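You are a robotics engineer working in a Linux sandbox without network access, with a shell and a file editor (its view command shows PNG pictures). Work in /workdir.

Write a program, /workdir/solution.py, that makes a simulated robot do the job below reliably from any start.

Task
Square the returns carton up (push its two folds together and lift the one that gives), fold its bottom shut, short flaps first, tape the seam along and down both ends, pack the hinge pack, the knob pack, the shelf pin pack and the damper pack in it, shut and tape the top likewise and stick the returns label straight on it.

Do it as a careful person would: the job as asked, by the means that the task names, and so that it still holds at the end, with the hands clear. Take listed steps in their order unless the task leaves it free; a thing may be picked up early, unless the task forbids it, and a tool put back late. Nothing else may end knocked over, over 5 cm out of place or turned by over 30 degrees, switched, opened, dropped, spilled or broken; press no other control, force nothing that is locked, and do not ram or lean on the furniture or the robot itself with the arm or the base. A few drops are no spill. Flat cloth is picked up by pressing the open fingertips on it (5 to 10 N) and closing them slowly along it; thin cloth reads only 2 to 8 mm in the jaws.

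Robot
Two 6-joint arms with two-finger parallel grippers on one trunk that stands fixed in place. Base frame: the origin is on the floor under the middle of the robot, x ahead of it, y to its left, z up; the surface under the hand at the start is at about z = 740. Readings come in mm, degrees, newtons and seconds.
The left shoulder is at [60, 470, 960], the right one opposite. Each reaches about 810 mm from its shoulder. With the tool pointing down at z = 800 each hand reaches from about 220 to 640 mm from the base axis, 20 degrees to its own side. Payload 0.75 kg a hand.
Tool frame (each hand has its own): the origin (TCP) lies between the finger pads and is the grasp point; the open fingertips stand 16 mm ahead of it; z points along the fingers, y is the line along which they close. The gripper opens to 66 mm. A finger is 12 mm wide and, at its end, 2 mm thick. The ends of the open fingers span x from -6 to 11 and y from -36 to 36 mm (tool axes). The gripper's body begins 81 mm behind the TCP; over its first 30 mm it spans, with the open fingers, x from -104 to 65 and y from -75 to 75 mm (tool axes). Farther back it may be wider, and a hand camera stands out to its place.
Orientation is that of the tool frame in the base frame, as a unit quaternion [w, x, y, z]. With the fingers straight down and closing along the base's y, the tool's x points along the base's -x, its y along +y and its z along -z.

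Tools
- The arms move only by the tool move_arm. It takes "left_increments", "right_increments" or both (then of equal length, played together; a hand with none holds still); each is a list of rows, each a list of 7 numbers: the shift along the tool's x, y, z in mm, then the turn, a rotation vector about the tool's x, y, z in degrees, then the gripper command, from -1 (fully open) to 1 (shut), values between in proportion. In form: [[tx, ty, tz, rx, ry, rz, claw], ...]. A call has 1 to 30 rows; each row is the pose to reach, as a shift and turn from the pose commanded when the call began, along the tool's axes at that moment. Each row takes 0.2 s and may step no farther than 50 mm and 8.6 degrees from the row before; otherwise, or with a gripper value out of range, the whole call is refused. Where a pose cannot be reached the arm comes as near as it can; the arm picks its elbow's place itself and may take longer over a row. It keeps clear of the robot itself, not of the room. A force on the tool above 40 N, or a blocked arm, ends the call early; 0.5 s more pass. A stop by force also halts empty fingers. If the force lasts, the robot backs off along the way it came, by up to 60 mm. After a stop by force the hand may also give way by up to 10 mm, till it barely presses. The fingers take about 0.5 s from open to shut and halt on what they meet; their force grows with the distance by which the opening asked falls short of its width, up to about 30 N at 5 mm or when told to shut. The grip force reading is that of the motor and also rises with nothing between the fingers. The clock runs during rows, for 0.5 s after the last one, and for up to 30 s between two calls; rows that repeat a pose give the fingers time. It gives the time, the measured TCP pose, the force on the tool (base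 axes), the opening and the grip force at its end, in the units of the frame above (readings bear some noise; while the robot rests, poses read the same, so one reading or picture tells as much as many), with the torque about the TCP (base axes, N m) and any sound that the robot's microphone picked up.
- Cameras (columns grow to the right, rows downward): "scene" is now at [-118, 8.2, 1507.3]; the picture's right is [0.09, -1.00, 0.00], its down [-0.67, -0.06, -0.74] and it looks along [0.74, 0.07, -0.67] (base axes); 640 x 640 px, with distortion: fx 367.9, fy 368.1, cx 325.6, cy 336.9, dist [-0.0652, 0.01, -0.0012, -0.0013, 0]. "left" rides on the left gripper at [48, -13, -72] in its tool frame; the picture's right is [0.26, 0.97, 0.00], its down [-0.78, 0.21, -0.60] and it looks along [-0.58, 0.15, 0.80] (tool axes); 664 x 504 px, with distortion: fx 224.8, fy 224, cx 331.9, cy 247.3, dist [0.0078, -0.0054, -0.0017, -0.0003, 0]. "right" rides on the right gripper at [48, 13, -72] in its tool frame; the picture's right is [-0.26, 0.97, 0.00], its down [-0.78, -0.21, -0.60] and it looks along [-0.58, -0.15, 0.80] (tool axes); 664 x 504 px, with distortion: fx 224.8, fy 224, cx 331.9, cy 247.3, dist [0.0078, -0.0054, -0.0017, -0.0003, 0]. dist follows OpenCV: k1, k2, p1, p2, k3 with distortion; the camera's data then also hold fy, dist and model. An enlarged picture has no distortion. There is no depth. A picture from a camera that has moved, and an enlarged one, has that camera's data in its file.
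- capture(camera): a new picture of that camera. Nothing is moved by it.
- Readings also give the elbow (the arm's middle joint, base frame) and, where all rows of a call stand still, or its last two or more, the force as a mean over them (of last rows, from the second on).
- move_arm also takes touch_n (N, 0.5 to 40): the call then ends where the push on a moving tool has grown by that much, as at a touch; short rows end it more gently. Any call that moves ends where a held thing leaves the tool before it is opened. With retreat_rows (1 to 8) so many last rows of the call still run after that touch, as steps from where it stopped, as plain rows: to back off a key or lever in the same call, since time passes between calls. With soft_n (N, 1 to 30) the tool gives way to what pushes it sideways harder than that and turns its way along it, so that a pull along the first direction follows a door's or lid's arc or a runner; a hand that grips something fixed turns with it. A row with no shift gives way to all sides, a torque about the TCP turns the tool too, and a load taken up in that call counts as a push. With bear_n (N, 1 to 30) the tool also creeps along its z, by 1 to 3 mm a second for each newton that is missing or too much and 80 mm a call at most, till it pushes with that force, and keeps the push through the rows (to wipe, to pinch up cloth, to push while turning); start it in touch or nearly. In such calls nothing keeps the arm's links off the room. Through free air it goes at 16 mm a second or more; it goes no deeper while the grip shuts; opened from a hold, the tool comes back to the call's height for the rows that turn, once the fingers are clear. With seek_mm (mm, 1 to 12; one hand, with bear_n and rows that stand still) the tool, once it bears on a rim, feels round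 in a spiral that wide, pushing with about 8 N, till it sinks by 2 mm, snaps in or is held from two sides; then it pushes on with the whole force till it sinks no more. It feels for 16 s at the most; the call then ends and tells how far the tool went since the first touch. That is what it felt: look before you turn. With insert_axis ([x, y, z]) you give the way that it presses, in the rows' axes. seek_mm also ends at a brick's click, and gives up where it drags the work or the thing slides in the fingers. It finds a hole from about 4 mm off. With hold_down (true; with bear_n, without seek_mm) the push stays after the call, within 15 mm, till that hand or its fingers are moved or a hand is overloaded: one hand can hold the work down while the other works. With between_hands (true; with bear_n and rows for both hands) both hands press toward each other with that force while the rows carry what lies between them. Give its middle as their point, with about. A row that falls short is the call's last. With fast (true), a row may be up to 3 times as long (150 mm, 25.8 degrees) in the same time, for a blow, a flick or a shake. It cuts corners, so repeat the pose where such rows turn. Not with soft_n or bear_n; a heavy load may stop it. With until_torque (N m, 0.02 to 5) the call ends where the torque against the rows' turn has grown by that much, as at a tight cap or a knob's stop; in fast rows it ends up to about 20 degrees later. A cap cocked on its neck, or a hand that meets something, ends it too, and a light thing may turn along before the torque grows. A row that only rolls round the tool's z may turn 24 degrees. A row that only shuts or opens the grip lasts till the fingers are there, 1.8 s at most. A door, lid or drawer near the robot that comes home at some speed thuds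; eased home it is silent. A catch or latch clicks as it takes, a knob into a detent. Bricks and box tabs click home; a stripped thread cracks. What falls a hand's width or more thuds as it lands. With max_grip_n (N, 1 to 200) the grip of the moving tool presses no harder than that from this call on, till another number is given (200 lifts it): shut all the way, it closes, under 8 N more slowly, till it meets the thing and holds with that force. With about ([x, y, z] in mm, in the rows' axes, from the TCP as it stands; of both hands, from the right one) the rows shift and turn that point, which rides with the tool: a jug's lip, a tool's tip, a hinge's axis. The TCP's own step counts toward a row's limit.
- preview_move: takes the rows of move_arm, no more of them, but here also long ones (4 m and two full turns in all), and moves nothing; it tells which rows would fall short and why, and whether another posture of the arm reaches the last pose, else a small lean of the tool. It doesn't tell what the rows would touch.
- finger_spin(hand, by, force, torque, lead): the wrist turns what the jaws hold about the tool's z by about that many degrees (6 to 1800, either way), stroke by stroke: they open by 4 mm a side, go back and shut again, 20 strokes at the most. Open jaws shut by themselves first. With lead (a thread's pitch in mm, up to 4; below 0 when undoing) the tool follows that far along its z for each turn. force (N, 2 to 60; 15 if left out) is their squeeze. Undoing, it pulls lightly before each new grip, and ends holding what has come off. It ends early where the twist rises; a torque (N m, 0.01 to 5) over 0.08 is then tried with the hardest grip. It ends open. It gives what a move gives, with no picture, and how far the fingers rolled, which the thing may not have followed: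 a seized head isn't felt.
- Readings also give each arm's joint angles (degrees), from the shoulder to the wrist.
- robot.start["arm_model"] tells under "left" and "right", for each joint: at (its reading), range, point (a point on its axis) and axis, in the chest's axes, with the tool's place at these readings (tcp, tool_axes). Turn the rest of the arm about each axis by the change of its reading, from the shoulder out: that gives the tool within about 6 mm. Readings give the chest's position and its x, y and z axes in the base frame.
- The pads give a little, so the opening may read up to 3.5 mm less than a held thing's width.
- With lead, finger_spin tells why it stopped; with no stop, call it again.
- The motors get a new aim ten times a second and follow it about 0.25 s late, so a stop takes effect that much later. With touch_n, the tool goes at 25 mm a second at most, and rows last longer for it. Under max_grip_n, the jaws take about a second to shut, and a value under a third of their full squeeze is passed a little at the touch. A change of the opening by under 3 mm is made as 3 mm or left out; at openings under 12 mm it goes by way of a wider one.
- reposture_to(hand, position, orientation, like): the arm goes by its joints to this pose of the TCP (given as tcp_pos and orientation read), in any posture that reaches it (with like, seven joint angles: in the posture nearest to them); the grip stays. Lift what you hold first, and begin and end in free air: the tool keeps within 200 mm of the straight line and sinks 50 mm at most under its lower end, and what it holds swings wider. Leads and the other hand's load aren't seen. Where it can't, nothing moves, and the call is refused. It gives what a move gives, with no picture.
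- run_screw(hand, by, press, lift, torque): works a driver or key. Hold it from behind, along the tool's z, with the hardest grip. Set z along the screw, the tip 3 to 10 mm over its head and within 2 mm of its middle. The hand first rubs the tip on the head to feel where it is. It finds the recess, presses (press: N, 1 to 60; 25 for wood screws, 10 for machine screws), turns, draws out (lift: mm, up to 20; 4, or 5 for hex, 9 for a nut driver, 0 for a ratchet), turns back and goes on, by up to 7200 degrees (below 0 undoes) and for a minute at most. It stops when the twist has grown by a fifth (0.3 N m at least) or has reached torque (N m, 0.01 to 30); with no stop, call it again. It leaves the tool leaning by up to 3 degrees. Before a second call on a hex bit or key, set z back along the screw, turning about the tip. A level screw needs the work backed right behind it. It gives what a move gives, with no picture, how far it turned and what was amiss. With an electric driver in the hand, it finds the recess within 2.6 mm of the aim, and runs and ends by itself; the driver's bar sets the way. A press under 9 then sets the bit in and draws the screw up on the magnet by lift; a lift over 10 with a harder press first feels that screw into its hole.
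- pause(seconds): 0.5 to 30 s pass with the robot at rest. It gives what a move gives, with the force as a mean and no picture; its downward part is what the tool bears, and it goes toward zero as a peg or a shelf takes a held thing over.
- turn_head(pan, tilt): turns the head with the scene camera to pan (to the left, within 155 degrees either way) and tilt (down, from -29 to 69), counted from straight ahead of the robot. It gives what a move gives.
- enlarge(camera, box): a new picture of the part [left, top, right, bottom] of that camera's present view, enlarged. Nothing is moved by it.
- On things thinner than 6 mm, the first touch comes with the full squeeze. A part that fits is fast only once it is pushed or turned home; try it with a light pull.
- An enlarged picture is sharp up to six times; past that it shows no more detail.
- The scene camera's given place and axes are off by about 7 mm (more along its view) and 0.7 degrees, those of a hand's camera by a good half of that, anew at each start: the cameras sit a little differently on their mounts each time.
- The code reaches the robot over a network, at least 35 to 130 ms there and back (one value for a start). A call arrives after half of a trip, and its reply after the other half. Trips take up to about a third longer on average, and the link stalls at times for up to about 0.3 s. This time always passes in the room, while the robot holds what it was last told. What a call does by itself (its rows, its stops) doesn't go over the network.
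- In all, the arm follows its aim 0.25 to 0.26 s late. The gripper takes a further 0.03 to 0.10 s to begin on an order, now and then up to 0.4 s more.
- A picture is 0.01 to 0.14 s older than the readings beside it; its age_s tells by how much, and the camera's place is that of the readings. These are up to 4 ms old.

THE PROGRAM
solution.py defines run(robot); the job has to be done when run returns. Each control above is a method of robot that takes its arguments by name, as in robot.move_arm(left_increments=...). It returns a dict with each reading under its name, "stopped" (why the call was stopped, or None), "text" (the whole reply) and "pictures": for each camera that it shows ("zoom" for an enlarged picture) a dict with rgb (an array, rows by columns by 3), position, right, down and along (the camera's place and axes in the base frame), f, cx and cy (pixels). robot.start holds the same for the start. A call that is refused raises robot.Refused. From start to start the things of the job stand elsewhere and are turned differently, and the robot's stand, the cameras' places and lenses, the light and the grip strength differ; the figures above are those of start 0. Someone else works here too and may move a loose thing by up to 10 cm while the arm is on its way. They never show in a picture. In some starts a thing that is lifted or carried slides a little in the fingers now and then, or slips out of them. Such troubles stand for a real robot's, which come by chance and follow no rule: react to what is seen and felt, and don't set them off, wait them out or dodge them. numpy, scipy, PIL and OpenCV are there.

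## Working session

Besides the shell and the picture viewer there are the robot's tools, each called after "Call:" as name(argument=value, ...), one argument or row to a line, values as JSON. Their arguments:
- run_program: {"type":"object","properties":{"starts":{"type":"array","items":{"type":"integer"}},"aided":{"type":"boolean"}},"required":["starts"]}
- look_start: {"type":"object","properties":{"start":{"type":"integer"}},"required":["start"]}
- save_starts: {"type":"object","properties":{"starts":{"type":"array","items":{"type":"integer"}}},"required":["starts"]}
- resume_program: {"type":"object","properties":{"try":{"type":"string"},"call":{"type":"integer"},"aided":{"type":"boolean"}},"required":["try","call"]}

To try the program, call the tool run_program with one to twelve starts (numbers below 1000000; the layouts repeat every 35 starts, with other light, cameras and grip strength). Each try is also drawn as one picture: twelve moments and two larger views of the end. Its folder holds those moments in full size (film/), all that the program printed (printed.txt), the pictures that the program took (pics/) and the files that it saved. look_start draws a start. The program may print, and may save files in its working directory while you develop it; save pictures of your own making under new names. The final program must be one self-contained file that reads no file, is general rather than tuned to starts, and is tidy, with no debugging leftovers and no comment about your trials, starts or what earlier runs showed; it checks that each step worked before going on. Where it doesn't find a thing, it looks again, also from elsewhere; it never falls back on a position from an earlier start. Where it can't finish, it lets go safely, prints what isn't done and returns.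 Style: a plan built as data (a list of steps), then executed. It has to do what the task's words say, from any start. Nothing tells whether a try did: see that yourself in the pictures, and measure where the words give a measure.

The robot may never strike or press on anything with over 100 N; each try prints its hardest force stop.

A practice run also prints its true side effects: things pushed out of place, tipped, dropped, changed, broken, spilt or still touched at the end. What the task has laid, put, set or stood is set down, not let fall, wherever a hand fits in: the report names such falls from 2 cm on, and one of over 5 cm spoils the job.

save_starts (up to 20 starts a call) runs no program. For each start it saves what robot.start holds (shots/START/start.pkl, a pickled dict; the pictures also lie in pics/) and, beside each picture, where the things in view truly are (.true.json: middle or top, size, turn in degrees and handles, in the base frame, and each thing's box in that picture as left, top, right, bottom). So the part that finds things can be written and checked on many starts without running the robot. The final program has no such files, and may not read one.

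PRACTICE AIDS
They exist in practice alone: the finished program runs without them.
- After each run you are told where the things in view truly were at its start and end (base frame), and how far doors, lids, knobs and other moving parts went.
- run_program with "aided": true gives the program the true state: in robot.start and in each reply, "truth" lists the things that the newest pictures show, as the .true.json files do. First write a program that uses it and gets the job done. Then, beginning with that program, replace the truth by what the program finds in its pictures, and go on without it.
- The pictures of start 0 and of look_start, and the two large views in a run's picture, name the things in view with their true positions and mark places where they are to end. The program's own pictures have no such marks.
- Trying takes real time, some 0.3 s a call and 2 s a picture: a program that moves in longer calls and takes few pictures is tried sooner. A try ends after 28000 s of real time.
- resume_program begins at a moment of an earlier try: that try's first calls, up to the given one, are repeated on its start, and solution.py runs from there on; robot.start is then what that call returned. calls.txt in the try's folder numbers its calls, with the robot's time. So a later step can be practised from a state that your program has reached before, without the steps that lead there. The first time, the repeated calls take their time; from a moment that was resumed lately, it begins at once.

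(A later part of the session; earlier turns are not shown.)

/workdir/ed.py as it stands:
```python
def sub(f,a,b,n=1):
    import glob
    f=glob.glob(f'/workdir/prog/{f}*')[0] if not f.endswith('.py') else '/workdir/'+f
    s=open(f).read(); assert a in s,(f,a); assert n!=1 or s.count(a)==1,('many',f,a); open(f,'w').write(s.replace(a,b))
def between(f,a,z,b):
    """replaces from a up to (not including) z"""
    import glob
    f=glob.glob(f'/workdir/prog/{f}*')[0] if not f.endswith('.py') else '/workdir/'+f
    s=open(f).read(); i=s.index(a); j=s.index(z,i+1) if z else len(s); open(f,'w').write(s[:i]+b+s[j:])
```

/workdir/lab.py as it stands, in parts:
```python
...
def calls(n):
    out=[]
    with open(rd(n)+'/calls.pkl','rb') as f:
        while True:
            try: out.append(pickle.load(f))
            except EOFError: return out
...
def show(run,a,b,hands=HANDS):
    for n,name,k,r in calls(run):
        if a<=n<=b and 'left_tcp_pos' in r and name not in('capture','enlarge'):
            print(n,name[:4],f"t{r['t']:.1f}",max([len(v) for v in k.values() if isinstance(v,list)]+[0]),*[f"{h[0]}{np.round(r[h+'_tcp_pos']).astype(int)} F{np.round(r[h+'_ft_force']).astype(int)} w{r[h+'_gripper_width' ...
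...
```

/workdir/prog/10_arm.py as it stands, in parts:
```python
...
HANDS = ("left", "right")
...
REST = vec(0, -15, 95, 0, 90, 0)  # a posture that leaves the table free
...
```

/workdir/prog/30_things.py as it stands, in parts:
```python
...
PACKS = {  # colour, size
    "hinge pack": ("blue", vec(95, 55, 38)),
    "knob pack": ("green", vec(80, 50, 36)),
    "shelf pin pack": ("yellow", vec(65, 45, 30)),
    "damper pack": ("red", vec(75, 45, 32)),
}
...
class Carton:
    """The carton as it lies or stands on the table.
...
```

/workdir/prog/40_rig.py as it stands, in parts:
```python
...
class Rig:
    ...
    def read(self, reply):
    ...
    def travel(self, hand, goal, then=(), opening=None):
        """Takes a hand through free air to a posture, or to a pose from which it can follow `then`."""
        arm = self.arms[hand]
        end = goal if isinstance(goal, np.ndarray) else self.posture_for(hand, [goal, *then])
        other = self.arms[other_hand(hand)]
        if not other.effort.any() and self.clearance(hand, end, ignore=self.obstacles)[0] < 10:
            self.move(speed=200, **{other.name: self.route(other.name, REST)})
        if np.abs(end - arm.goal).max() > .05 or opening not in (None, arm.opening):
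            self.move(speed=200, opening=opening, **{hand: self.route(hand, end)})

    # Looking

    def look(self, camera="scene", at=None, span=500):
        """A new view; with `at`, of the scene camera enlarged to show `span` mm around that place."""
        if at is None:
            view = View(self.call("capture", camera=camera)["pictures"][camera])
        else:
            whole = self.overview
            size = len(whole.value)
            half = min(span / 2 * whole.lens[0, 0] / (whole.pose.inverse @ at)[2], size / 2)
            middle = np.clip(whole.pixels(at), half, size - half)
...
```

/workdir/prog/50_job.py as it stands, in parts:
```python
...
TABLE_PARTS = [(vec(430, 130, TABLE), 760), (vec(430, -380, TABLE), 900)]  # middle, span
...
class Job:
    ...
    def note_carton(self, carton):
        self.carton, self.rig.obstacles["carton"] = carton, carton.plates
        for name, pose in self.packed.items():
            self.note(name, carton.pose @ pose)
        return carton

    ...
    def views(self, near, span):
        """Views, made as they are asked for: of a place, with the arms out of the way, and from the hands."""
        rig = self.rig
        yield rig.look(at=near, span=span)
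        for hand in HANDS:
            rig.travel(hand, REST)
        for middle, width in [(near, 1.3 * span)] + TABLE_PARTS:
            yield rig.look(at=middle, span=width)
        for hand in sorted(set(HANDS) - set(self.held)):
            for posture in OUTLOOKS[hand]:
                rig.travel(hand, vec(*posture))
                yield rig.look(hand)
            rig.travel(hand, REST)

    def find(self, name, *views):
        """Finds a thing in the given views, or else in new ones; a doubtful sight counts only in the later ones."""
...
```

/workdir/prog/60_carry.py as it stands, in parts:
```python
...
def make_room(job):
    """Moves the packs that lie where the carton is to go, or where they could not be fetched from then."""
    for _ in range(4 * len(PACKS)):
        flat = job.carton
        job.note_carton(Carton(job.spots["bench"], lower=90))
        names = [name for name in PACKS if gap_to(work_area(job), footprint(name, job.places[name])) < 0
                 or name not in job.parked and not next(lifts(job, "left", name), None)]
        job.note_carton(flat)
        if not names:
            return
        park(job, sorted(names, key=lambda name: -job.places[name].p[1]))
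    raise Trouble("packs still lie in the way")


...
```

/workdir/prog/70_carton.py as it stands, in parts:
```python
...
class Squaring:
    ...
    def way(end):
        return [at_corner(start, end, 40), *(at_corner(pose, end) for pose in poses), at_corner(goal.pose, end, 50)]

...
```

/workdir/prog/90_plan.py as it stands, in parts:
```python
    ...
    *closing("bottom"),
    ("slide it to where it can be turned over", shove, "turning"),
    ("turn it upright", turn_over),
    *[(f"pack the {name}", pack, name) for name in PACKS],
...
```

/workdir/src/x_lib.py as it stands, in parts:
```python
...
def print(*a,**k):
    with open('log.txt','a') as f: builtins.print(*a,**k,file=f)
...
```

```bash
cd /workdir && cat prog/80_tape.py
```

```text
# ---------------------------------------------------------------------- tape

GRIP_POINT = vec(3, 0, 4)  # where the gun's handle lies between the pads


def gun_hold(lean):
    """The tool's pose in the gun's frame, leaning back along the handle."""
    return placing(GRIP_POINT, (-182, HANDLE_AT[1], -8), leaning(lean) @ turn(180 * Z))


def see_gun(job):
    """Finds the gun on the table, at last from right over its handle; gives the hold by which it can be taken."""
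    rig = job.rig
    rig.travel("right", REST)
    gun = job.find("tape gun")
    for _ in range(3):
        hold = max(map(gun_hold, (28, 36, 44, 20)), key=lambda hold: np.isfinite(
            rig.room_for("right", [gun @ hold + 120 * Z, gun @ hold])))
        rig.travel("right", gun @ hold + 80 * Z, [gun @ hold], opening=44)
        above, expected = rig.right.target, gun
        gun = job.find("tape gun", rig.look("right"))
        if apart(gun, expected) < 30 and apart(rig.right.target, above) < 1:
            return hold
    raise Trouble("the tape gun is not where it seems to be")


def take_gun(job):
    """Lifts the gun by its handle, lets it settle in the fingers and sees how it then lies there."""
    rig, hold = job.rig, see_gun(job)
    grasp, job.gun_home = job.places["tape gun"] @ hold, job.gun_home or job.places["tape gun"]
    rig.move(speed=80, dwell=1, right=[grasp + 60 * Z, grasp])
    rig.grip(right=0)
    if abs(rig.width("right") - HANDLE[1]) > 6:
        raise Trouble("the right hand has missed the tape gun's handle")
    job.note_held("right", "tape gun", hold)
    rig.move(speed=80, dwell=3, right=grasp + 120 * Z)
    rig.grip(15, right=0)
    rig.call("pause", seconds=1)
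    rig.grip(right=0)
    see_gun_in_hand(job)


def see_gun_in_hand(job):
    """Finds how the gun lies in the fingers, where its weight turns it."""
    rig, hold = job.rig, gun_hold(48)
    views = [rig.look(at=rig.right.pose @ hold.inverse @ ROLL_AT, span=450), rig.look("right")]

    def sights(change):
        gun = rig.right.pose @ hold.nudged(change).inverse
        return [(view, moved(gun, shape), colour) for view in views
                for shape, colour in ((GUN_SHAPE, "warm"), (GUN_REDS, "red"))]

    change, edges, _ = fit_outlines(sights, (6, 1, 5, 1.5, 12, 4), (40, 24, 12, 6, 3))
    if edges < 50:
        raise Trouble("the tape gun does not lie in the hand as it should")
    job.note_held("right", "tape gun", hold.nudged(change))


def put_gun_back(job):
    """Lays the gun down where it was taken from."""
    rig, home = job.rig, job.gun_home
    pose = home @ (gun_hold(35) - 8 * X)  # the gun slides forward as it lies down
    rig.travel("right", pose + 110 * Z, [pose])
    rig.move(speed=60, right=[pose + 45 * Z, pose])
    job.note_empty("right")
    rig.move(right=pose)
    rig.grip(right=44)
    job.note("tape gun", home)
    rig.move(right=pose + 90 * Z)


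def roller(job, x, z, tilt, force=0 * X, y=0, pry=0):
    """The right hand with the gun's roller at a place on the carton.

    The long handle pries the jaws open and so turns in them; the hand makes up for it by the angle `pry`.
    """
    pose, hold = job.carton.pose, job.held["right"][1]
    tool = pose @ Pose((x, y, z), axes(-Y, x=cos(tilt) * X - sin(tilt) * Z)) @ hold
    way = np.sign(np.cross(hold.inverse.p, force @ pose.R.T @ tool.R)[2])
    return Press(tool @ Pose(R=turn(way * pry * Z)), pose.R @ force, hold.inverse.p)


def stroke(job, places, force, y=0, pressing=False):
    """Rolls tape on through places (x, z, tilt), and once more if it is not heard to come off the roll.

    Gives the angle by which the gun has pried.
    """
    rig, clear, pry = job.rig, np.r_[-12 * unit(force)[::2], 0], 0
    silent = set(range(1, len(places)))
    for again in range(3):
        if again:
            rig.move(speed=70, right=[roller(job, *places[-1]), roller(job, *places[-1] + clear)])
        if again or not pressing:
            rig.move(speed=70, right=roller(job, *places[0] + clear))
            see_gun_in_hand(job)
            width = rig.width("right")
            rig.move(speed=40, right=[roller(job, *places[0] + clear, y=y), roller(job, *places[0], y=y)])
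            rig.move(speed=40, right=roller(job, *places[0], force, y))
            pry = 9.5 * np.sqrt(np.clip(rig.width("right") - width - .25, 0, 2)) + 2 * again * bool(force[0])
        for k in range(1, len(places)):
            if force[2]:
                nose = job.held["right"][1].inverse.p
                places[:, 1] += .6 * np.clip((rig.right.pose @ nose - rig.right.target @ nose)[2], -8, 8)
            rig.heard = ""
            rig.move(speed=40, right=roller(job, *places[k], force, y, pry))
            silent -= {k} if "rip" in rig.heard else set()
        if not silent:
            break
    return pry


def run_gun(job):
    """Rolls the tape up the far end, along the seam and down the near end, while the left hand holds the flaps."""
    rig, pose = job.rig, job.carton.pose
    end, top, tail = END + ROLLER, TOP + ROLLER, 7 if job.packed else -2
    on_seam = pose @ placing(TIP, (-76, 0, TOP), leaning(38))
    beside = pose @ placing(TIP, (-40, 60, TOP), axes((.5, -.87, -1.05), x=Z))
    rig.travel("left", on_seam + 75 * Z, [on_seam], opening=OPEN)
    job.check_carton()
    rig.move(speed=60, dwell=1, left=Press(on_seam, -16 * Z))
    if (pose.inverse @ rig.left.pose @ TIP)[2] > TOP + 10:
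        raise Trouble("the flaps do not go flat")
    job.note_carton(job.carton.but(upper=90))

    rig.travel("right", roller(job, end + 35, 30, 98), [roller(job, 0, top, 75), roller(job, -end, 0, 38)])
    rig.move(left=Press(on_seam, pose.R @ (2, 0, -20)))
    stroke(job, vec((end, tail, 110), (end, 42, 106)), -7 * X, -3)
    rig.move(speed=60, right=[roller(job, end + 6, 44, 104), roller(job, end + 6, top + 12, 94)],
             left=Press(on_seam, -18 * Z))
    stroke(job, np.linspace((114, top, 80), (34, top, 78), 3), -9 * Z, 3)

    rig.move(speed=80, left=[on_seam, on_seam + pose.R @ (-20, 0, 50)])
    rig.travel("left", beside + 50 * Z, [beside], opening=0)
    rig.move(speed=60, left=[beside, Press(beside, -18 * Z)])
    level = (pose.inverse @ rig.right.target @ job.held["right"][1].inverse).p[2]
    stroke(job, np.linspace((34, level, 78), (-116, level, 66), 4), -9 * Z, 3, pressing=True)
    rig.move(speed=60, right=[roller(job, -116, level + 8, 62), roller(job, -end - 12, level + 8, 40)],
             left=Press(beside, pose.R @ (-2, 0, -18)))
    pry = stroke(job, vec((-end, 33, 24), (-end, tail, 27)), 7 * X, 2)

    rig.heard = ""
    for tilt in (40, 46, 51, 56, 61):  # tips the blade into the tape
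        if "snap" not in rig.heard:
            rig.move(speed=50, right=roller(job, -END - max(ROLLER, 29 * sin(tilt - 24.4)), tail, tilt, 6 * X, 2, pry))
    rig.move(speed=50, right=roller(job, -end - 10, tail, 50), left=Press(beside, -18 * Z))
    rig.move(speed=80, right=[roller(job, -end - 45, 10, 56), roller(job, -end - 45, 60, 60, y=-170)])
    rig.move(left=[beside, beside + pose.R @ (0, 40, 60)])


def bare_part(job):
    """The part of the seam or of its ends that the tape doesn't cover, if any."""
    rig, pose = job.rig, job.see_carton().pose
    seam = [(x, y, TOP) for x in range(-114, 115, 6) for y in (-7, 7)]
    tails = {end: [(end * END, y, z) for z in range(22, 48, 5) for y in (-7, 7)] for end in ENDS.values()}
    near = rig.last_view
    rig.travel("right", pose @ Pose((190, -30, 60), axes((-.2, .3, -1), x=X)), opening=44)
    parts = (("seam", near, seam), ("near end", near, tails[-1]), ("far end", rig.look("right"), tails[1]))
    return next((part for part, view, points in parts if view.shows("tape", pose @ points).mean() < .85), None)


def tape(job):
    """Tapes the seam along and down both ends, and leaves the gun in its place."""
    if not job.again or bare_part(job):
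        take_gun(job)
        job.see_carton()
        run_gun(job)
        put_gun_back(job)
        part = bare_part(job)
        if part:
            raise Trouble(f"the tape does not cover the {part}")
    for _ in range(3):
        see_gun(job)
        if apart(job.places["tape gun"] @ Pose(ROLL_AT), job.gun_home @ Pose(ROLL_AT)) < 35:
            return
        take_gun(job)
        put_gun_back(job)
    raise Trouble("the tape gun does not stay in its place")


# --------------------------------------------------------------------- label

def laying(label, hold):
    """The hand that holds a label: over the place where it goes, at that place, and clear of it again."""
    return [label @ (hold + shift) for shift in ((28, 0, 85), (0, 0, 0), (-110, 0, 45))]


def dabbing(label, pitch):
    """Open fingertips that press a label down at its far end, in its middle and at its near end."""
    def at(x, height, force):
        return Press(label @ placing(TIP, (x, 0, height), from_end(1, pitch, 180)), -force * Z)

    dab = [(15, 0), (2, 0), (0, 12), (2, 0), (15, 0)]
    return [at(40, 40, 0), *(at(x, *step) for x in (40, 0, -40) for step in dab), at(-40, 50, 0)]


def label_ways(job):
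    """The ways to bring the label to the carton: hand, hold, its poses at the feeder, goal, the other hand's poses."""
    rig, source = job.rig, job.places["label"]
    for hand, skew, pitch, side in product(HANDS, (0, 20), (27, 33, 40), (1, -1)):
        end = ENDS[hand]
        R = turn(skew * end * Z) @ axes((cos(pitch), 0, -sin(pitch)), x=side * end * Y)
        hold = placing((3, 0, 9), -48 * X, R)
        way = [source @ (hold + shift) for shift in ((-35, 0, 15), (-20, 0, 0), (0, 0, 0), (-100, 0, 50))]
        for flap in (FAR, NEAR) if rig.room_for(hand, way, ["label"], 34) > 6 else ():
            goal = job.carton.pose @ Pose((0, 42 * flap, TOP), turn((90 + 90 * end) * Z))
            if rig.room_for(hand, laying(goal, hold), ["carton"], 0) > 6:
                for dabs in (dabbing(goal, pitch) for pitch in (72, 58, 44, 30)):
                    if rig.room_for(other_hand(hand), dabs, ["carton", *PACKS], 44) > 6:
                        yield hand, hold, way, goal, dabs


def make_way_for_label(job):
    """Moves the carton, if need be, so that a hand gets at both the label and the carton's top."""
    def will_do(pose):
        job.note_carton(carton.but(pose=pose))
        way = next(label_ways(job), None)
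        job.note_carton(carton)
        return way is not None

    for _ in range(4):
        carton = job.see_carton()
        if will_do(carton.pose):
            return
        touch = placing(TIP, carton.pose.p + TOP * Z, leaning(0))
        for x, y in in_order(np.hypot, range(-60, 61, 30), range(-200, 41, 40)):
            shift, pose = vec(x, y, 0), carton.pose + (x, y, 0)
            if (gap_to(others_than(job, "carton"), np.vstack(carton.but(pose=pose).shape)) > 30
                    and all(will_do(pose + off) for off in (0 * X, 12 * X, -12 * X, 12 * Y, -12 * Y))):
                drag(job.rig, OPEN, 13, right=(touch, touch + shift))
                job.note_carton(carton.but(pose=pose))
                break
        else:
            shove(job, "bench")
    raise Trouble("no hand can bring the label to the carton")


def see_label(job, near):
    """The label's pose, if it is seen about there; fingers may hide much of it."""
    view = job.rig.look(at=near.p, span=330)
    change, edges, _ = fit_outlines(lambda x: [(view, moved(near.slid(x), LABEL_SHAPE), "white")],
                                    (15, 15, 10), (40, 20, 8, 3))
    pose = near.slid(change)
    white = view.shows("white", pose @ [(x, y, 0) for x in range(10, 51, 10) for y in range(-30, 31, 10)])
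    return pose if edges > 25 and white.mean() > .25 else None


def peel_label(job):
    """Draws the label off its feeder."""
    rig = job.rig
    for hand in HANDS:
        rig.travel(hand, REST)
    source = job.find("label")
    make_way_for_label(job)
    hand, hold, way, *job.label_goal = next(label_ways(job))
    rig.travel(other_hand(hand), REST)
    rig.travel(hand, way[0], way[1:], opening=34)
    seen = see_label(job, source)
    if apart(seen, source) > 12 if seen else not job.again:
        raise Trouble("the label feeder has been moved")
    rig.move(speed=40, **{hand: way[1:3]})
    rig.grip(**{hand: 0})
    job.note_held(hand, "label", hold)
    rig.move(speed=35, **{hand: way[3]})


def stick_label(job):
    """Lays the label on a long flap, far end first, and has the other hand press it on."""
    rig = job.rig
    if not job.held:
        peel_label(job)
    (hand, (_, hold)), = job.held.items()
    other, (goal, dabs) = other_hand(hand), job.label_goal
    over, *onward = laying(goal, hold)
    rig.travel(hand, over, onward)
    rig.move(speed=60, **{hand: goal @ hold + 10 * Z})
    seen = see_label(job, goal + 2 * Z)
    job.note_empty(hand)
    if not seen:
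        raise Trouble("the label is not in the fingers")
    hold = seen.inverse @ (goal + 2 * Z) @ hold
    rig.move(speed=40, **{hand: [goal @ hold + 10 * Z, goal @ hold + 4 * Z]})

    rig.travel(other, dabs[0], dabs[1:], opening=44)
    rig.move(speed=50, **{other: dabs[1:4]})
    rig.grip(**{hand: 10})
    rig.move(speed=30, **{hand: goal @ (hold + (-30, 0, 10))})
    rig.move(**{hand: laying(goal, hold)[-1]})
    for part in (dabs[4:9], dabs[9:14], dabs[14:]):
        rig.move(speed=70, dwell=1, **{other: part})
    for hand in (other, hand):
        rig.travel(hand, REST)
    seen = see_label(job, goal)
    carton = job.carton.fitted([rig.look(at=job.carton.pose.p, span=640)])
    if not seen or abs(wrap(seen.yaw - carton.pose.yaw, 180)) > 6:
        raise Trouble("the label does not lie straight on the carton")
```

```bash
cd /workdir && cat lab.py | head -80; grep -n "" runs/080_start228/log.txt | sed -n 70,92p | cut -c1-260
```

```text
import glob as _g
for _f in sorted(_g.glob('/workdir/prog/*.py'))+['/workdir/dev/harness.py']: exec(compile(open(_f).read(),_f,'exec'))
log=print
def rd(n): return _g.glob(f'/workdir/runs/{n:03d}_*')[0] if isinstance(n,int) else f'/workdir/runs/{n[0]:03d}_start{n[1]}'
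def ld(n,name): return pickle.load(open(f'{rd(n)}/{name}.pkl','rb'))
def calls(n):
    out=[]
    with open(rd(n)+'/calls.pkl','rb') as f:
        while True:
            try: out.append(pickle.load(f))
            except EOFError: return out
def ldview(n,name):
    p,pose,arms,T=ld(n,name); v=View(p); v.pose=pose; return v,arms,T
def sheet(ims,cols,w=None,out='/workdir/my/m.png'):
    if w: ims=[cv2.resize(i,(w,int(i.shape[0]*w/i.shape[1])),interpolation=cv2.INTER_AREA) for i in ims]
    W=max(i.shape[1] for i in ims);H=max(i.shape[0] for i in ims)
    M=np.zeros((H*((len(ims)+cols-1)//cols),W*cols,3),np.uint8)
    for k,i in enumerate(ims): M[(k//cols)*H:(k//cols)*H+i.shape[0],(k%cols)*W:(k%cols)*W+i.shape[1]]=i
    Image.fromarray(M).save(out)
def sketch(im,view,shape,col=(0,255,0)):
    for solid in shape:
        cv2.polylines(im,[cv2.convexHull(np.round(np.clip(view.pixels(solid),-5000,5000)*8).astype(np.int32))],True,col,1,cv2.LINE_AA,3)
    return im
def truth_of(n):
    T={}
    for f in _g.glob(f'/workdir/shots/{n}/pics/*.true.json'):
        d=json.load(open(f)); d=d if isinstance(d,list) else d.get('things',d)
        for t in d: T[t['name']]=t
    return T
def layout_of(n):
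    """true poses of the things of layout n (None where the aid doesn't list them)"""
    T=truth_of(n%35); L={}
    P=lambda k,a=0: Pose(T[k]['centre'],turn((T[k]['yaw']+a)*Z))
    b=T['returns carton back wall']; l=T['returns carton left wall']
    e=unit((np.array(b['centre'])-l['centre'])*(1,1,0)); mid=np.array(b['centre'])-85*e
    L['carton']=Pose((mid[0],mid[1],746.6),axes(-np.cross(Z,e),x=e))
    for k in PACKS: L[k]=P(k) if k in T else None
    L['label']=P('returns label',90) if 'returns label' in T else (P('label feeder',90)@Pose((-26,0,38)) if 'label feeder' in T else None)
    L['tape gun']=P('red tape gun')@Pose((141.5,-50,0)) if 'red tape gun' in T else None
    return L
def views_of(n):
    out=[]
    with open(rd(n)+'/views.pkl','rb') as f:
        while True:
            try: k,cam,p,pose,arms,T=pickle.load(f)
            except EOFError: return out
            out.append((k,cam,p,pose,arms,T))
def getview(n,call):
    bal=None
    for k,cam,p,pose,arms,T in views_of(n):
        if cam=='scene' and bal is None and 'dist' in p: bal=View({**p,'rgb':cv2.imdecode(p['rgb'],1)}).balance
        if k==call:
            v=View({**p,'rgb':cv2.imdecode(p['rgb'],1)},p.get('balance',bal if cam=='scene' else None)); v.pose=pose; v.arms=arms; v.T=T; v.camera=cam; return v
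def show(run,a,b,hands=HANDS):
    for n,name,k,r in calls(run):
        if a<=n<=b and 'left_tcp_pos' in r and name not in('capture','enlarge'):
            print(n,name[:4],f"t{r['t']:.1f}",max([len(v) for v in k.values() if isinstance(v,list)]+[0]),*[f"{h[0]}{np.round(r[h+'_tcp_pos']).astype(int)} F{np.round(r[h+'_ft_force']).astype(int)} w{r[h+'_gripper_width']} g{r[h+'_grip_force']}" for h in ([hands] if isinstance(hands,str) else hands)],(r['stopped'] or '')[:70],r.get('heard',''))
def brief(P): return f'({P.p[0]:.0f},{P.p[1]:.0f},{P.yaw:.0f})'
def ints(a): return ','.join(f'{x:.0f}' for x in a)
70:#256 move_arm: heard: rip, rip
71:  #260 hold [-5.5 -0.6 -0.3] [0.4 0.8 0.7] w 21.8
72:#262 move_arm: heard: rip
73:#263 move_arm: heard: rip
74:#266 move_arm: heard: snap
75:  #276 carton (398,-137,-34) c88 [90,90,90,90] None
76:  #281 tape gun (563,-649,10) None
77:  #284 tape gun (563,-651,10) None
78:-11 slide it to where it can be turned over #284 t606
79:  #285 carton (398,-137,-34) c88 [90,90,90,90] None
80:  #297 carton (383,-151,-88) c88 [90,90,90,90] None
81:-12 turn it upright #297 t634
82:  #298 carton (384,-153,-88) c88 [90,90,90,90] None
83:  #312 carton (391,-33,-90) c92 [0,0,1,1] None
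84:-13 pack the hinge pack #312 t665
85:  #313 carton (391,-33,-90) c93 [0,-0,1,1] None
86:  #316 hinge pack (476,305,-90) None
87:-14 pack the knob pack #326 t703
88:  #327 carton (391,-33,-90) c93 [0,-0,1,1] None
89:  #330 knob pack (345,172,43) None
90:-15 pack the shelf pin pack #340 t741
91:  #341 carton (391,-33,-90) c92 [0,-0,1,1] None
92:  #344 shelf pin pack (296,305,-90) None
```

```bash
cd /workdir && grep -n "#36[4-9] \|#37[0-2] " runs/080_start226/log.txt | cut -c1-520; echo; grep -n "#39[6-9] \|#40[0-3] " runs/080_start215/log.txt | cut -c1-420
```

```text
92:  #364 carton (397,-35,-92) c92 [44,89,52,89] None
93:#367 move_arm: right hand out of reach, approached as far as the arm can: row 11 (row 11: the arm can't take that pose from this posture; short by 2.0 mm and 3.0 degrees)

107:#400 move_arm: stopped in row 9 (left hand): the held thing left the tool; the commanded pose is now the measured one
```

```bash
cd /workdir && sed -n 1,50p runs/080_start228/log.txt | cut -c1-200; python3 - <<'E'
exec(open('lab.py').read())
show((80,228),68,86,'left')
print()
show((80,226),362,372)
for n,name,k,r in calls((80,226)):
    if n in (365,366,367): print(n, r.get('right_joint angles'))
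print()
show((80,215),394,403)
E
```

```text
-0 look the table over #0 t0
  #40 carton (390,-260,-83) c2 [1,-0,0,-0] None
  #40 hinge pack (310,38,124) None
  #40 knob pack (305,246,48) None
  #40 shelf pin pack (566,-84,75) None
  #40 damper pack (451,113,62) None
  #40 tape gun (570,-649,10) None
  #40 label (574,126,-32) None
  cal 12s head [ 10.7  -9.9 -13.3   0.5  -0.5   0.8] 
   left [-0.1 -0.  -0.6  1.1  0.2 -2.1 -0.1  1.9  1.6 -0.1  0.6  0.1] [ 52.8 -15.  -75.7] 
   right [ 0.6 -0.1  0.3 -3.4 -0.6  3.2 -2.8  2.6 -0.8 -0.2 -0.3  0.3] [ 47.9  19.3 -69.1]
-1 make room for the carton #40 t85
  #42 damper pack (451,114,62) None
  #50 damper pack (387,306,-45) None
  #52 hinge pack (309,38,124) None
  #60 hinge pack (477,305,-90) None
  #63 shelf pin pack (566,-82,76) None
  #71 shelf pin pack (280,118,56) None
  #74 shelf pin pack (278,117,56) None
#79 move_arm: stopped in row 6 (left hand): the force on the tool passed its limit at 43 N (the readings are from after the stop); the commanded pose is now the measured one
PRINT make room for the carton: a move ended early (stopped in row 6 (left hand): the force on the tool passed its limit at 43 N (the readings are from after the stop); the commanded pose is now the m
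  #90 carton (390,-260,-83) c2 [1,0,-0,-0] None
  #91 tape gun (570,-649,10) None
  #92 hinge pack (478,305,-90) None
  #93 knob pack (346,172,43) None
  #94 shelf pin pack (277,116,55) None
  #95 damper pack (387,307,-44) None
  #98 shelf pin pack (277,117,55) None
  #107 shelf pin pack (296,305,-90) None
-2 draw the flat carton within reach #107 t226
  #108 carton (390,-260,-83) c2 [1,0,-0,-0] None
  #111 feel left 4.1
  #114 feel right 0.9
  #117 carton (387,-241,-91) c2 [2,1,-1,-0] None
-3 square the carton up #117 t245
  #118 carton (387,-241,-91) c2 [2,1,-0,-0] None
  #121 carton (386,-240,-91) c2 [2,2,-0,-0] None
  #123 feel left 3.8
  #124 feel right -0.1
  #130 carton (392,-195,-90) c58 [1,3,-1,-0] None
  #134 carton (396,-163,-91) c94 [0,0,-0,0] None
-4 stand it bottom up #134 t281
  #147 carton (387,-31,-87) c82 [0,-1,-0,0] None
-5 fold the short flaps of the bottom in #147 t308
  #148 carton (388,-32,-87) c83 [0,-1,0,1] None
  #156 carton (389,-34,-86) c87 [-4,34,1,33] None
  #162 carton (389,-34,-85) c87 [-2,47,1,33] None
-6 fold the far long flap of the bottom over them #162 t330
  #176 carton (387,-34,-84) c87 [-1,86,41,86] None
-7 fold the near long flap of the bottom over them #176 t358
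68 move t157.3 6 l[ 370  471 1121] F[5 0 3] w66.0 g0.0  
69 move t159.5 3 l[ 370  471 1121] F[ 6 -1  3] w66.0 g0.0  
70 move t160.8 4 l[ 370  471 1121] F[5 0 2] w66.0 g0.0  
72 move t167.0 26 l[ 370  471 1121] F[5 0 2] w66.0 g0.1  
73 move t171.2 18 l[283 122 820] F[ 0 -1  2] w63.0 g0.1  
75 move t173.3 7 l[280 122 762] F[ 1 -1  2] w63.0 g0.0  
76 move t175.5 3 l[279 122 759] F[ 0 -2  5] w43.8 g15.7  
77 move t177.0 5 l[281 122 821] F[-1  0 -5] w43.8 g15.9  
78 move t181.4 19 l[387 214 823] F[ 6 -4 -4] w43.8 g16.0  
79 move t183.1 6 l[393 209 792] F[0 0 5] w44.5 g15.5 stopped in row 6 (left hand): the force on the tool passed its limit a 
80 repo t183.8 7 l[392 210 793] F[-2  0  0] w44.4 g15.1  
81 repo t184.6 7 l[393 209 793] F[ 2 -1 -2] w44.4 g15.2  
82 move t189.6 22 l[282 122 822] F[ 1 -1  0] w44.4 g15.4  
83 move t191.4 6 l[280 123 762] F[0 0 0] w44.4 g15.3  
84 move t193.0 3 l[281 122 762] F[ 0 -1  1] w61.4 g0.0  
85 move t194.3 4 l[281 122 820] F[ 0  0 -3] w61.4 g0.0  
86 move t198.5 18 l[ 370  470 1121] F[ 1 -1 -3] w61.4 g0.0  

365 move t829.5 3 l[448 107 943] F[-2  0 -1] w65.5 g0.0 r[ 340 -175  936] F[ 5  3 -2] w65.7 g0.1  
366 move t832.2 10 l[479 117 836] F[1 0 3] w65.5 g0.2 r[ 340 -175  936] F[ 5  4 -2] w65.7 g0.1  
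367 move t835.2 21 l[479 117 836] F[2 0 2] w65.5 g0.1 r[ 402 -260  881] F[2 0 2] w65.7 g0.1  
368 repo t836.1 7 l[479 118 836] F[ 2 -1 -1] w65.5 g0.0 r[ 402 -261  881] F[2 0 1] w65.7 g0.1  
369 repo t836.9 7 l[479 118 836] F[ 3 -2 -1] w65.5 g0.1 r[ 402 -261  881] F[ 1  1 -1] w65.7 g0.1  
370 move t838.7 6 l[489 138 894] F[ 0 -1 -2] w65.5 g0.0 r[ 402 -261  881] F[ 1  0 -1] w65.7 g0.0  
371 move t843.8 22 l[ 370  470 1121] F[5 0 2] w65.5 g0.1 r[ 402 -261  881] F[0 0 0] w65.7 g0.0  
372 repo t844.6 7 l[ 369  470 1121] F[ 0 -1 -1] w65.5 g0.1 r[ 402 -261  881] F[0 0 0] w65.7 g0.0  
365 [27.9, 5.5, 0.0, 120.1, 57.0, 51.0, -111.0]
366 [27.8, 5.5, 0.0, 120.1, 57.0, 51.0, -111.0]
367 [31.4, 2.4, 0.0, 136.1, 16.7, 0.8, -56.2]

394 move t889.8 5 l[456 150 888] F[-5  2  1] w63.7 g0.0 r[ 388 -197  920] F[ 6  2 -4] w65.8 g0.0  
395 move t891.2 4 l[456 150 888] F[-5  2  1] w63.7 g0.0 r[ 450 -213  885] F[-5 -2  2] w65.8 g0.1  
397 move t893.3 6 l[454  77 874] F[-4  3  3] w63.7 g0.0 r[ 451 -140  872] F[-5 -2  2] w65.8 g0.1  
398 move t895.3 7 l[452  68 840] F[-4  6 14] w64.4 g0.9 r[ 450 -130  842] F[-5 -5 18] w66.1 g0.9  
399 move t899.4 17 l[420  51 870] F[ 4 -3  5] w65.1 g0.0 r[ 419 -109  873] F[2 0 7] w64.4 g0.0  
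400 move t902.4 9 l[420  58 855] F[ 1  0 -1] w26.9 g16.0 r[ 418 -114  860] F[-1 -1  5] w32.5 g0.0 stopped in row 9 (left hand): the held thing left the tool; the comman 
401 repo t903.8 7 l[420  56 858] F[1 0 0] w29.4 g3.5 r[ 418 -114  861] F[-1 -1  4] w30.1 g0.8  
402 repo t904.6 7 l[420  56 858] F[0 1 2] w29.4 g3.9 r[ 419 -114  862] F[0 0 2] w29.7 g0.0  
403 move t906.5 6 l[422  93 899] F[ 4 -4 -3] w43.4 g0.1 r[ 420 -113  866] F[1 1 2] w30.4 g2.9  
```

```bash
cd /workdir && rm -rf old/prog_080 && cp -r prog old/prog_080 && python3 - <<'E'
from ed import *
sub('60','''    for _ in range(4 * len(PACKS)):
        flat = job.carton
        job.note_carton(Carton(job.spots["bench"], lower=90))
''','''    for _ in range(4 * len(PACKS)):
        job.rig.rest()
        view, carton = job.rig.look("scene", *TABLE_PARTS[0]), job.carton
        for name in PACKS:
            job.find(name, view)
        job.note_carton(Carton(job.spots["bench"], lower=90))
''')
sub('60','''        job.note_carton(flat)
        if not names:''','''        job.note_carton(carton)
        if not names:''')
sub('40','''    # Looking

''','''    def rest(self):
        """Takes both arms out of the scene camera's way."""
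        for hand in HANDS:
            self.travel(hand, REST)

    # Looking

''')
sub('50','''        yield rig.look(at=near, span=span)
        for hand in HANDS:
            rig.travel(hand, REST)
''','''        yield rig.look(at=near, span=span)
        rig.rest()
''')
sub('80','''    rig = job.rig
    for hand in HANDS:
        rig.travel(hand, REST)
    source = job.find("label")''','''    rig = job.rig
    rig.rest()
    source = job.find("label")''')
sub('90','''    ("slide it to where it can be turned over", shove, "turning"),
''','''    ("see that there is still room", make_room),
    ("slide the carton to where it can be turned over", shove, "turning"),
''')
E
cat dry.py | head -90; cat build.py
```

```text
"""kinematic dry run of the plan with faked sight; usage: dry.py start..."""
import os,sys,json,glob,pickle,shutil,subprocess,re
if len(sys.argv)!=2 or sys.argv[1]=='all':
    from concurrent.futures import ThreadPoolExecutor as T
    for out in T(2).map(lambda n:subprocess.run([sys.executable,__file__,str(n)],capture_output=True,text=True,env={**os.environ,'OMP_NUM_THREADS':'1'}),range(35) if sys.argv[1]=='all' else sys.argv[1:]): print((out.stdout+out.stderr[-600:]).strip())
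    sys.exit()
N=int(sys.argv[1]); D=f'/tmp/dry{N}'; shutil.rmtree(D,ignore_errors=True); os.makedirs(D); os.chdir(D)
DRY=True; STATE=None; UNTIL=int(os.environ.get('U',99))
exec(open('/workdir/lab.py').read().replace('log=print\n',''))
exec(compile(open('/workdir/dev/p.py').read(),'/workdir/dev/p.py','exec'))
def print(*a): log('PRINT',*a); os.environ.get('V') and log(traceback.format_exc()[-900:].replace('Traceback',''))
ATTEMPTS=1
S0=pickle.load(open(f'/workdir/shots/{N}/start.pkl','rb')); L0=layout_of(N); V0=View(S0['pictures']['scene'])
L0['tape gun']=L0['tape gun'] or find_on_table(V0,**LOOKS['tape gun'])
class Fake:
    class Refused(Exception): pass
    def __init__(s):
        s.A={h:Arm(h) for h in HANDS}; s.t=0
        s.q={h:np.delete(S0[h+'_joint angles'],2) for h in HANDS}; s.w={h:66 for h in HANDS}; s.start=s.reply()
    def reply(s,**k):
        r=dict(t=s.t,stopped=None,text='',**k)
        for h in HANDS:
            q=s.q[h]+s.A[h].lag(s.q[h],np.zeros(6)) if 'RIG' not in globals() else RIG.arms[h].goal
            P=s.A[h].nominal(q); w=s.w[h]
            if 'JOB' in globals():
                for n,Q in JOB.places.items():
                    if n!='label' and (JOB.held.get(h,[0])[0]==n or norm(Q@(vec(-182,31,0) if n=='tape gun' else 10*Z)-RIG.arms[h].target.p)<27): w=max(w,22 if n=='tape gun' else PACKS[n][1][1])
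            r.update({h+'_tcp_pos':P.p,h+'_orientation':np.roll(Rotation.from_matrix(P.R).as_quat(),1),h+'_joint angles':np.insert(q,2,0),h+'_gripper_width':round(w),h+'_ft_force':[0,0,0],h+'_ft_torque':[0,0,0],h+'_grip_force':0})
        return r
    def go(s,h,P,near):
        Q=s.A[h].nominal_postures(P); assert Q,('out of reach',h,P.p)
        q=min(Q,key=lambda q:abs(q-near).sum())
        if abs(q[4])<5 and abs(s.q[h][4])>=5 and np.any(RIG.arms[h].effort): log(f'    !! #{SPY.n} {h} singular')
        s.q[h]=q
    def reposture_to(s,hand,position,orientation,like):
        s.go(hand,Pose(position,Rotation.from_quat(np.roll(orientation,-1)).as_matrix()),np.delete(like,2)); s.t+=1; return s.reply()
    def move_arm(s,**k):
        for h in HANDS:
            P=s.A[h].nominal(s.q[h]); last=P; rows=k.get(h+'_increments',[]); assert len(rows)<=30
            for row in rows:
                n=P.nudged(row[:6]); assert norm(n.p-last.p)<50 and norm(turn_of(last.R.T@n.R))<8.6,'row too long'; last=n
                s.go(h,n,s.q[h]); s.w[h]=(1-row[6])*33
            if rows: T=.2*len(rows)+.7
        s.t+=T; return s.reply()
    def pause(s,**k): s.t+=k.get('seconds',1); return s.reply()
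    turn_head=pause
class FakeView:
    def shows(s,c,p): return np.ones(len(p),bool)
    def silhouette(s,shape): return np.ones((50,50),bool)
    def agreement(s,*a): return 1
    def mask(s,c): return np.ones((50,50))
def _look(s,*a,**k): s.last_view=FakeView(); return s.last_view
Rig.look=_look
Job.find=lambda s,name,*v,**k: s.note(name,s.places.get(name) or L0[name])
def _see(s,*g,**k):
    if s.carton is None: return s.note_carton(Carton(L0['carton'],FLAT))
    f=sys._getframe(1)
    if f.f_code.co_name=='see_lying_carton': f=f.f_back
    if f.f_code.co_name=='draw_near' and 'left' in f.f_locals: g=[s.carton.but(pose=Pose(f.f_locals['goal'].p,(f.f_locals['goal'] if TWO else s.carton.pose).R))]
    C=s.note_carton((g or [s.carton])[0]); pts=np.vstack([p@(np.array([(x,0,z) for x in np.linspace(-.5,.5,9) for z in (-.5,0,.5)])*z) for p,z in C.plates])
    for n,b in s.rig.obstacles.items():
        if n not in ('table','carton') and n not in s.packed and getattr(s,'step',0)>2 and gap_to(b,pts)<10: log(f'    !! #0 carton near {n}: {gap_to(b,pts):.0f}')
    return C
Job.see_carton=_see; Carton.fitted=lambda s,v:s
_lf=leaflet_in
leaflet_in=lambda v:[(Pose((min(L0['tape gun'].p[0]+165,800)+105,-300,TABLE+150)),(200,760,300))]
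def calibrate(job,*a):
    r=np.random.default_rng(N+int(os.environ.get('S',0)))
    for arm in job.rig.arms.values(): arm.error=r.normal(size=12)*vec(.5,.5,.5,2.5,1.5,1.5,3,3,2,.2,.2,.4)
feel_level=lambda rig,hand,pose:(rig.move(**{hand:pose}),0)[1]
see_gun_in_hand=lambda job: job.note_held('right','tape gun',gun_hold(48))
see_label=lambda job,near: near
_sw=swing_over
def swing_over(job,hands,poses,force):
    loc=job.carton.pose.inverse@np.vstack([p@(np.array([(x,0,z) for x in np.linspace(-.5,.5,9) for z in (-.5,0,.5)])*z) for p,z in job.carton.plates])
    pts=np.vstack([(P+15*Z)@loc for P in poses])
    for n,b in job.rig.obstacles.items():
        if n not in ('table','carton') and gap_to(b,pts)<22: log(f'    !! #0 swing near {n}: {gap_to(b,pts):.0f}')
    _sw(job,hands,poses,force)
_carry=carry
def carry(job,lift,*a): log('CARRY',lift.hand,lift.name,lift.hold.p,a[-2].p); return _carry(job,lift,*a)
_drag=drag
def drag(rig,*a,**k): globals()['TWO']=len(k)>1; log('DRAG',*[(h,w[0].p,w[1].p) for h,w in k.items()]); _drag(rig,*a,**k)
if os.environ.get('M'):
    _r=np.random.default_rng(N*100+int(os.environ.get('S',0))); _when=[_r.integers(0,2)]; ATTEMPTS=2
    for k in PACKS: L0[k]=L0[k]+np.r_[_r.normal(size=2)*4,0]
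    def shake(job,name):
        _when[0]-=1
        if _when[0]==-1:
            for _ in range(200):
"""build.py            -> final solution
   build.py EXP [RUN:start:MARK[:UNTIL] ...] -> development solution"""
import sys,glob,base64,zlib,pickletools,os
src='\n\n'.join(open(f).read() for f in sorted(glob.glob('/workdir/prog/*.py')))
if len(sys.argv)>1:
    state=[]
    for a in sys.argv[2:]:
        r=a.split(':'); d=glob.glob(f'/workdir/runs/{int(r[0]):03d}_start{r[1]}')[0]
        raw=open(f'{d}/mark_{r[2]}.pkl','rb').read(); state.append((base64.b64encode(zlib.compress(raw)),int(r[3]) if len(r)>3 else 99))
        print('try',d.split('/')[-1],'call',next(a for o,a,_ in pickletools.genops(raw) if o.name.startswith('BININT')))
    src+=open('/workdir/dev/harness.py').read()+f'\nSTATE={state!r}\nUNTIL={os.environ.get("U",99)}\n'+''.join(open(f'/workdir/dev/{e}.py').read() for e in sys.argv[1].split('+'))
compile(src,'solution.py','exec')
open(os.environ.get('OUT','/workdir/solution.py'),'w').write(src)
```

```bash
cd /workdir && time python3 dry.py all 2>&1 | cut -c1-200 | tail -50; python3 build.py; awk 'length>120' solution.py | wc -l; python3 -m pyflakes solution.py 2>&1 | head; for d in runs/06[78]_* runs/071_* runs/080_*; do n=${d##*start}; echo -n "$((n%35)) "; done
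```

```text
0 c6d1 END #449 t1270
1 c6d1 END #444 t1246
2 c7d2 END #471 t1363
3 c8d1 END #467 t1303
4 c6d1 END #448 t1250
5 c8d4 END #495 t1402
6 c6d0 END #437 t1224
7 c7d3 END #471 t1329
8 c6d2 END #453 t1285
9 c6d1 END #452 t1276
10 c9d2 END #479 t1345
11 c7d3 END #470 t1328
12 c7d1 END #453 t1267
13 c6d1 END #450 t1273
14 c5d0 END #441 t1275
15 c8d2 END #472 t1326
16 c5d0 END #429 t1210
17 c7d1 13:swing label20.0; END #452 t1270
18 c8d1 END #466 t1301
19 c7d1 4:swing stand11.0; END #463 t1328
20 c7d2 END #464 t1303
21 c8d3 END #473 t1318
22 c8d0 4:swing stand11.0; END #459 t1297
23 c7d2 4:swing stand12.0; END #471 t1347
24 c5d1 4:swing stand22.0; END #435 t1223
25 c6d2 END #452 t1263
26 c6d2 END #456 t1293
27 c7d1 END #463 t1332
28 c6d1 END #450 t1276
29 c6d0 END #444 t1263
30 c6d1 END #444 t1244
31 c7d2 END #463 t1316
32 c6d1 4:swing stand20.0; END #445 t1246
33 c8d1 END #469 t1317
34 c7d1 END #457 t1290
0
python3.13: No module named pyflakes
19 23 0 2 4 6 7 28 29 30 31 32 33 34 0 1 3 5 8 9 10 11 12 14 22 26 5 9 13 15 16 17 18 20 21 24 25 27 
real	4m2.137s
user	7m50.083s
sys	0m3.362s
```

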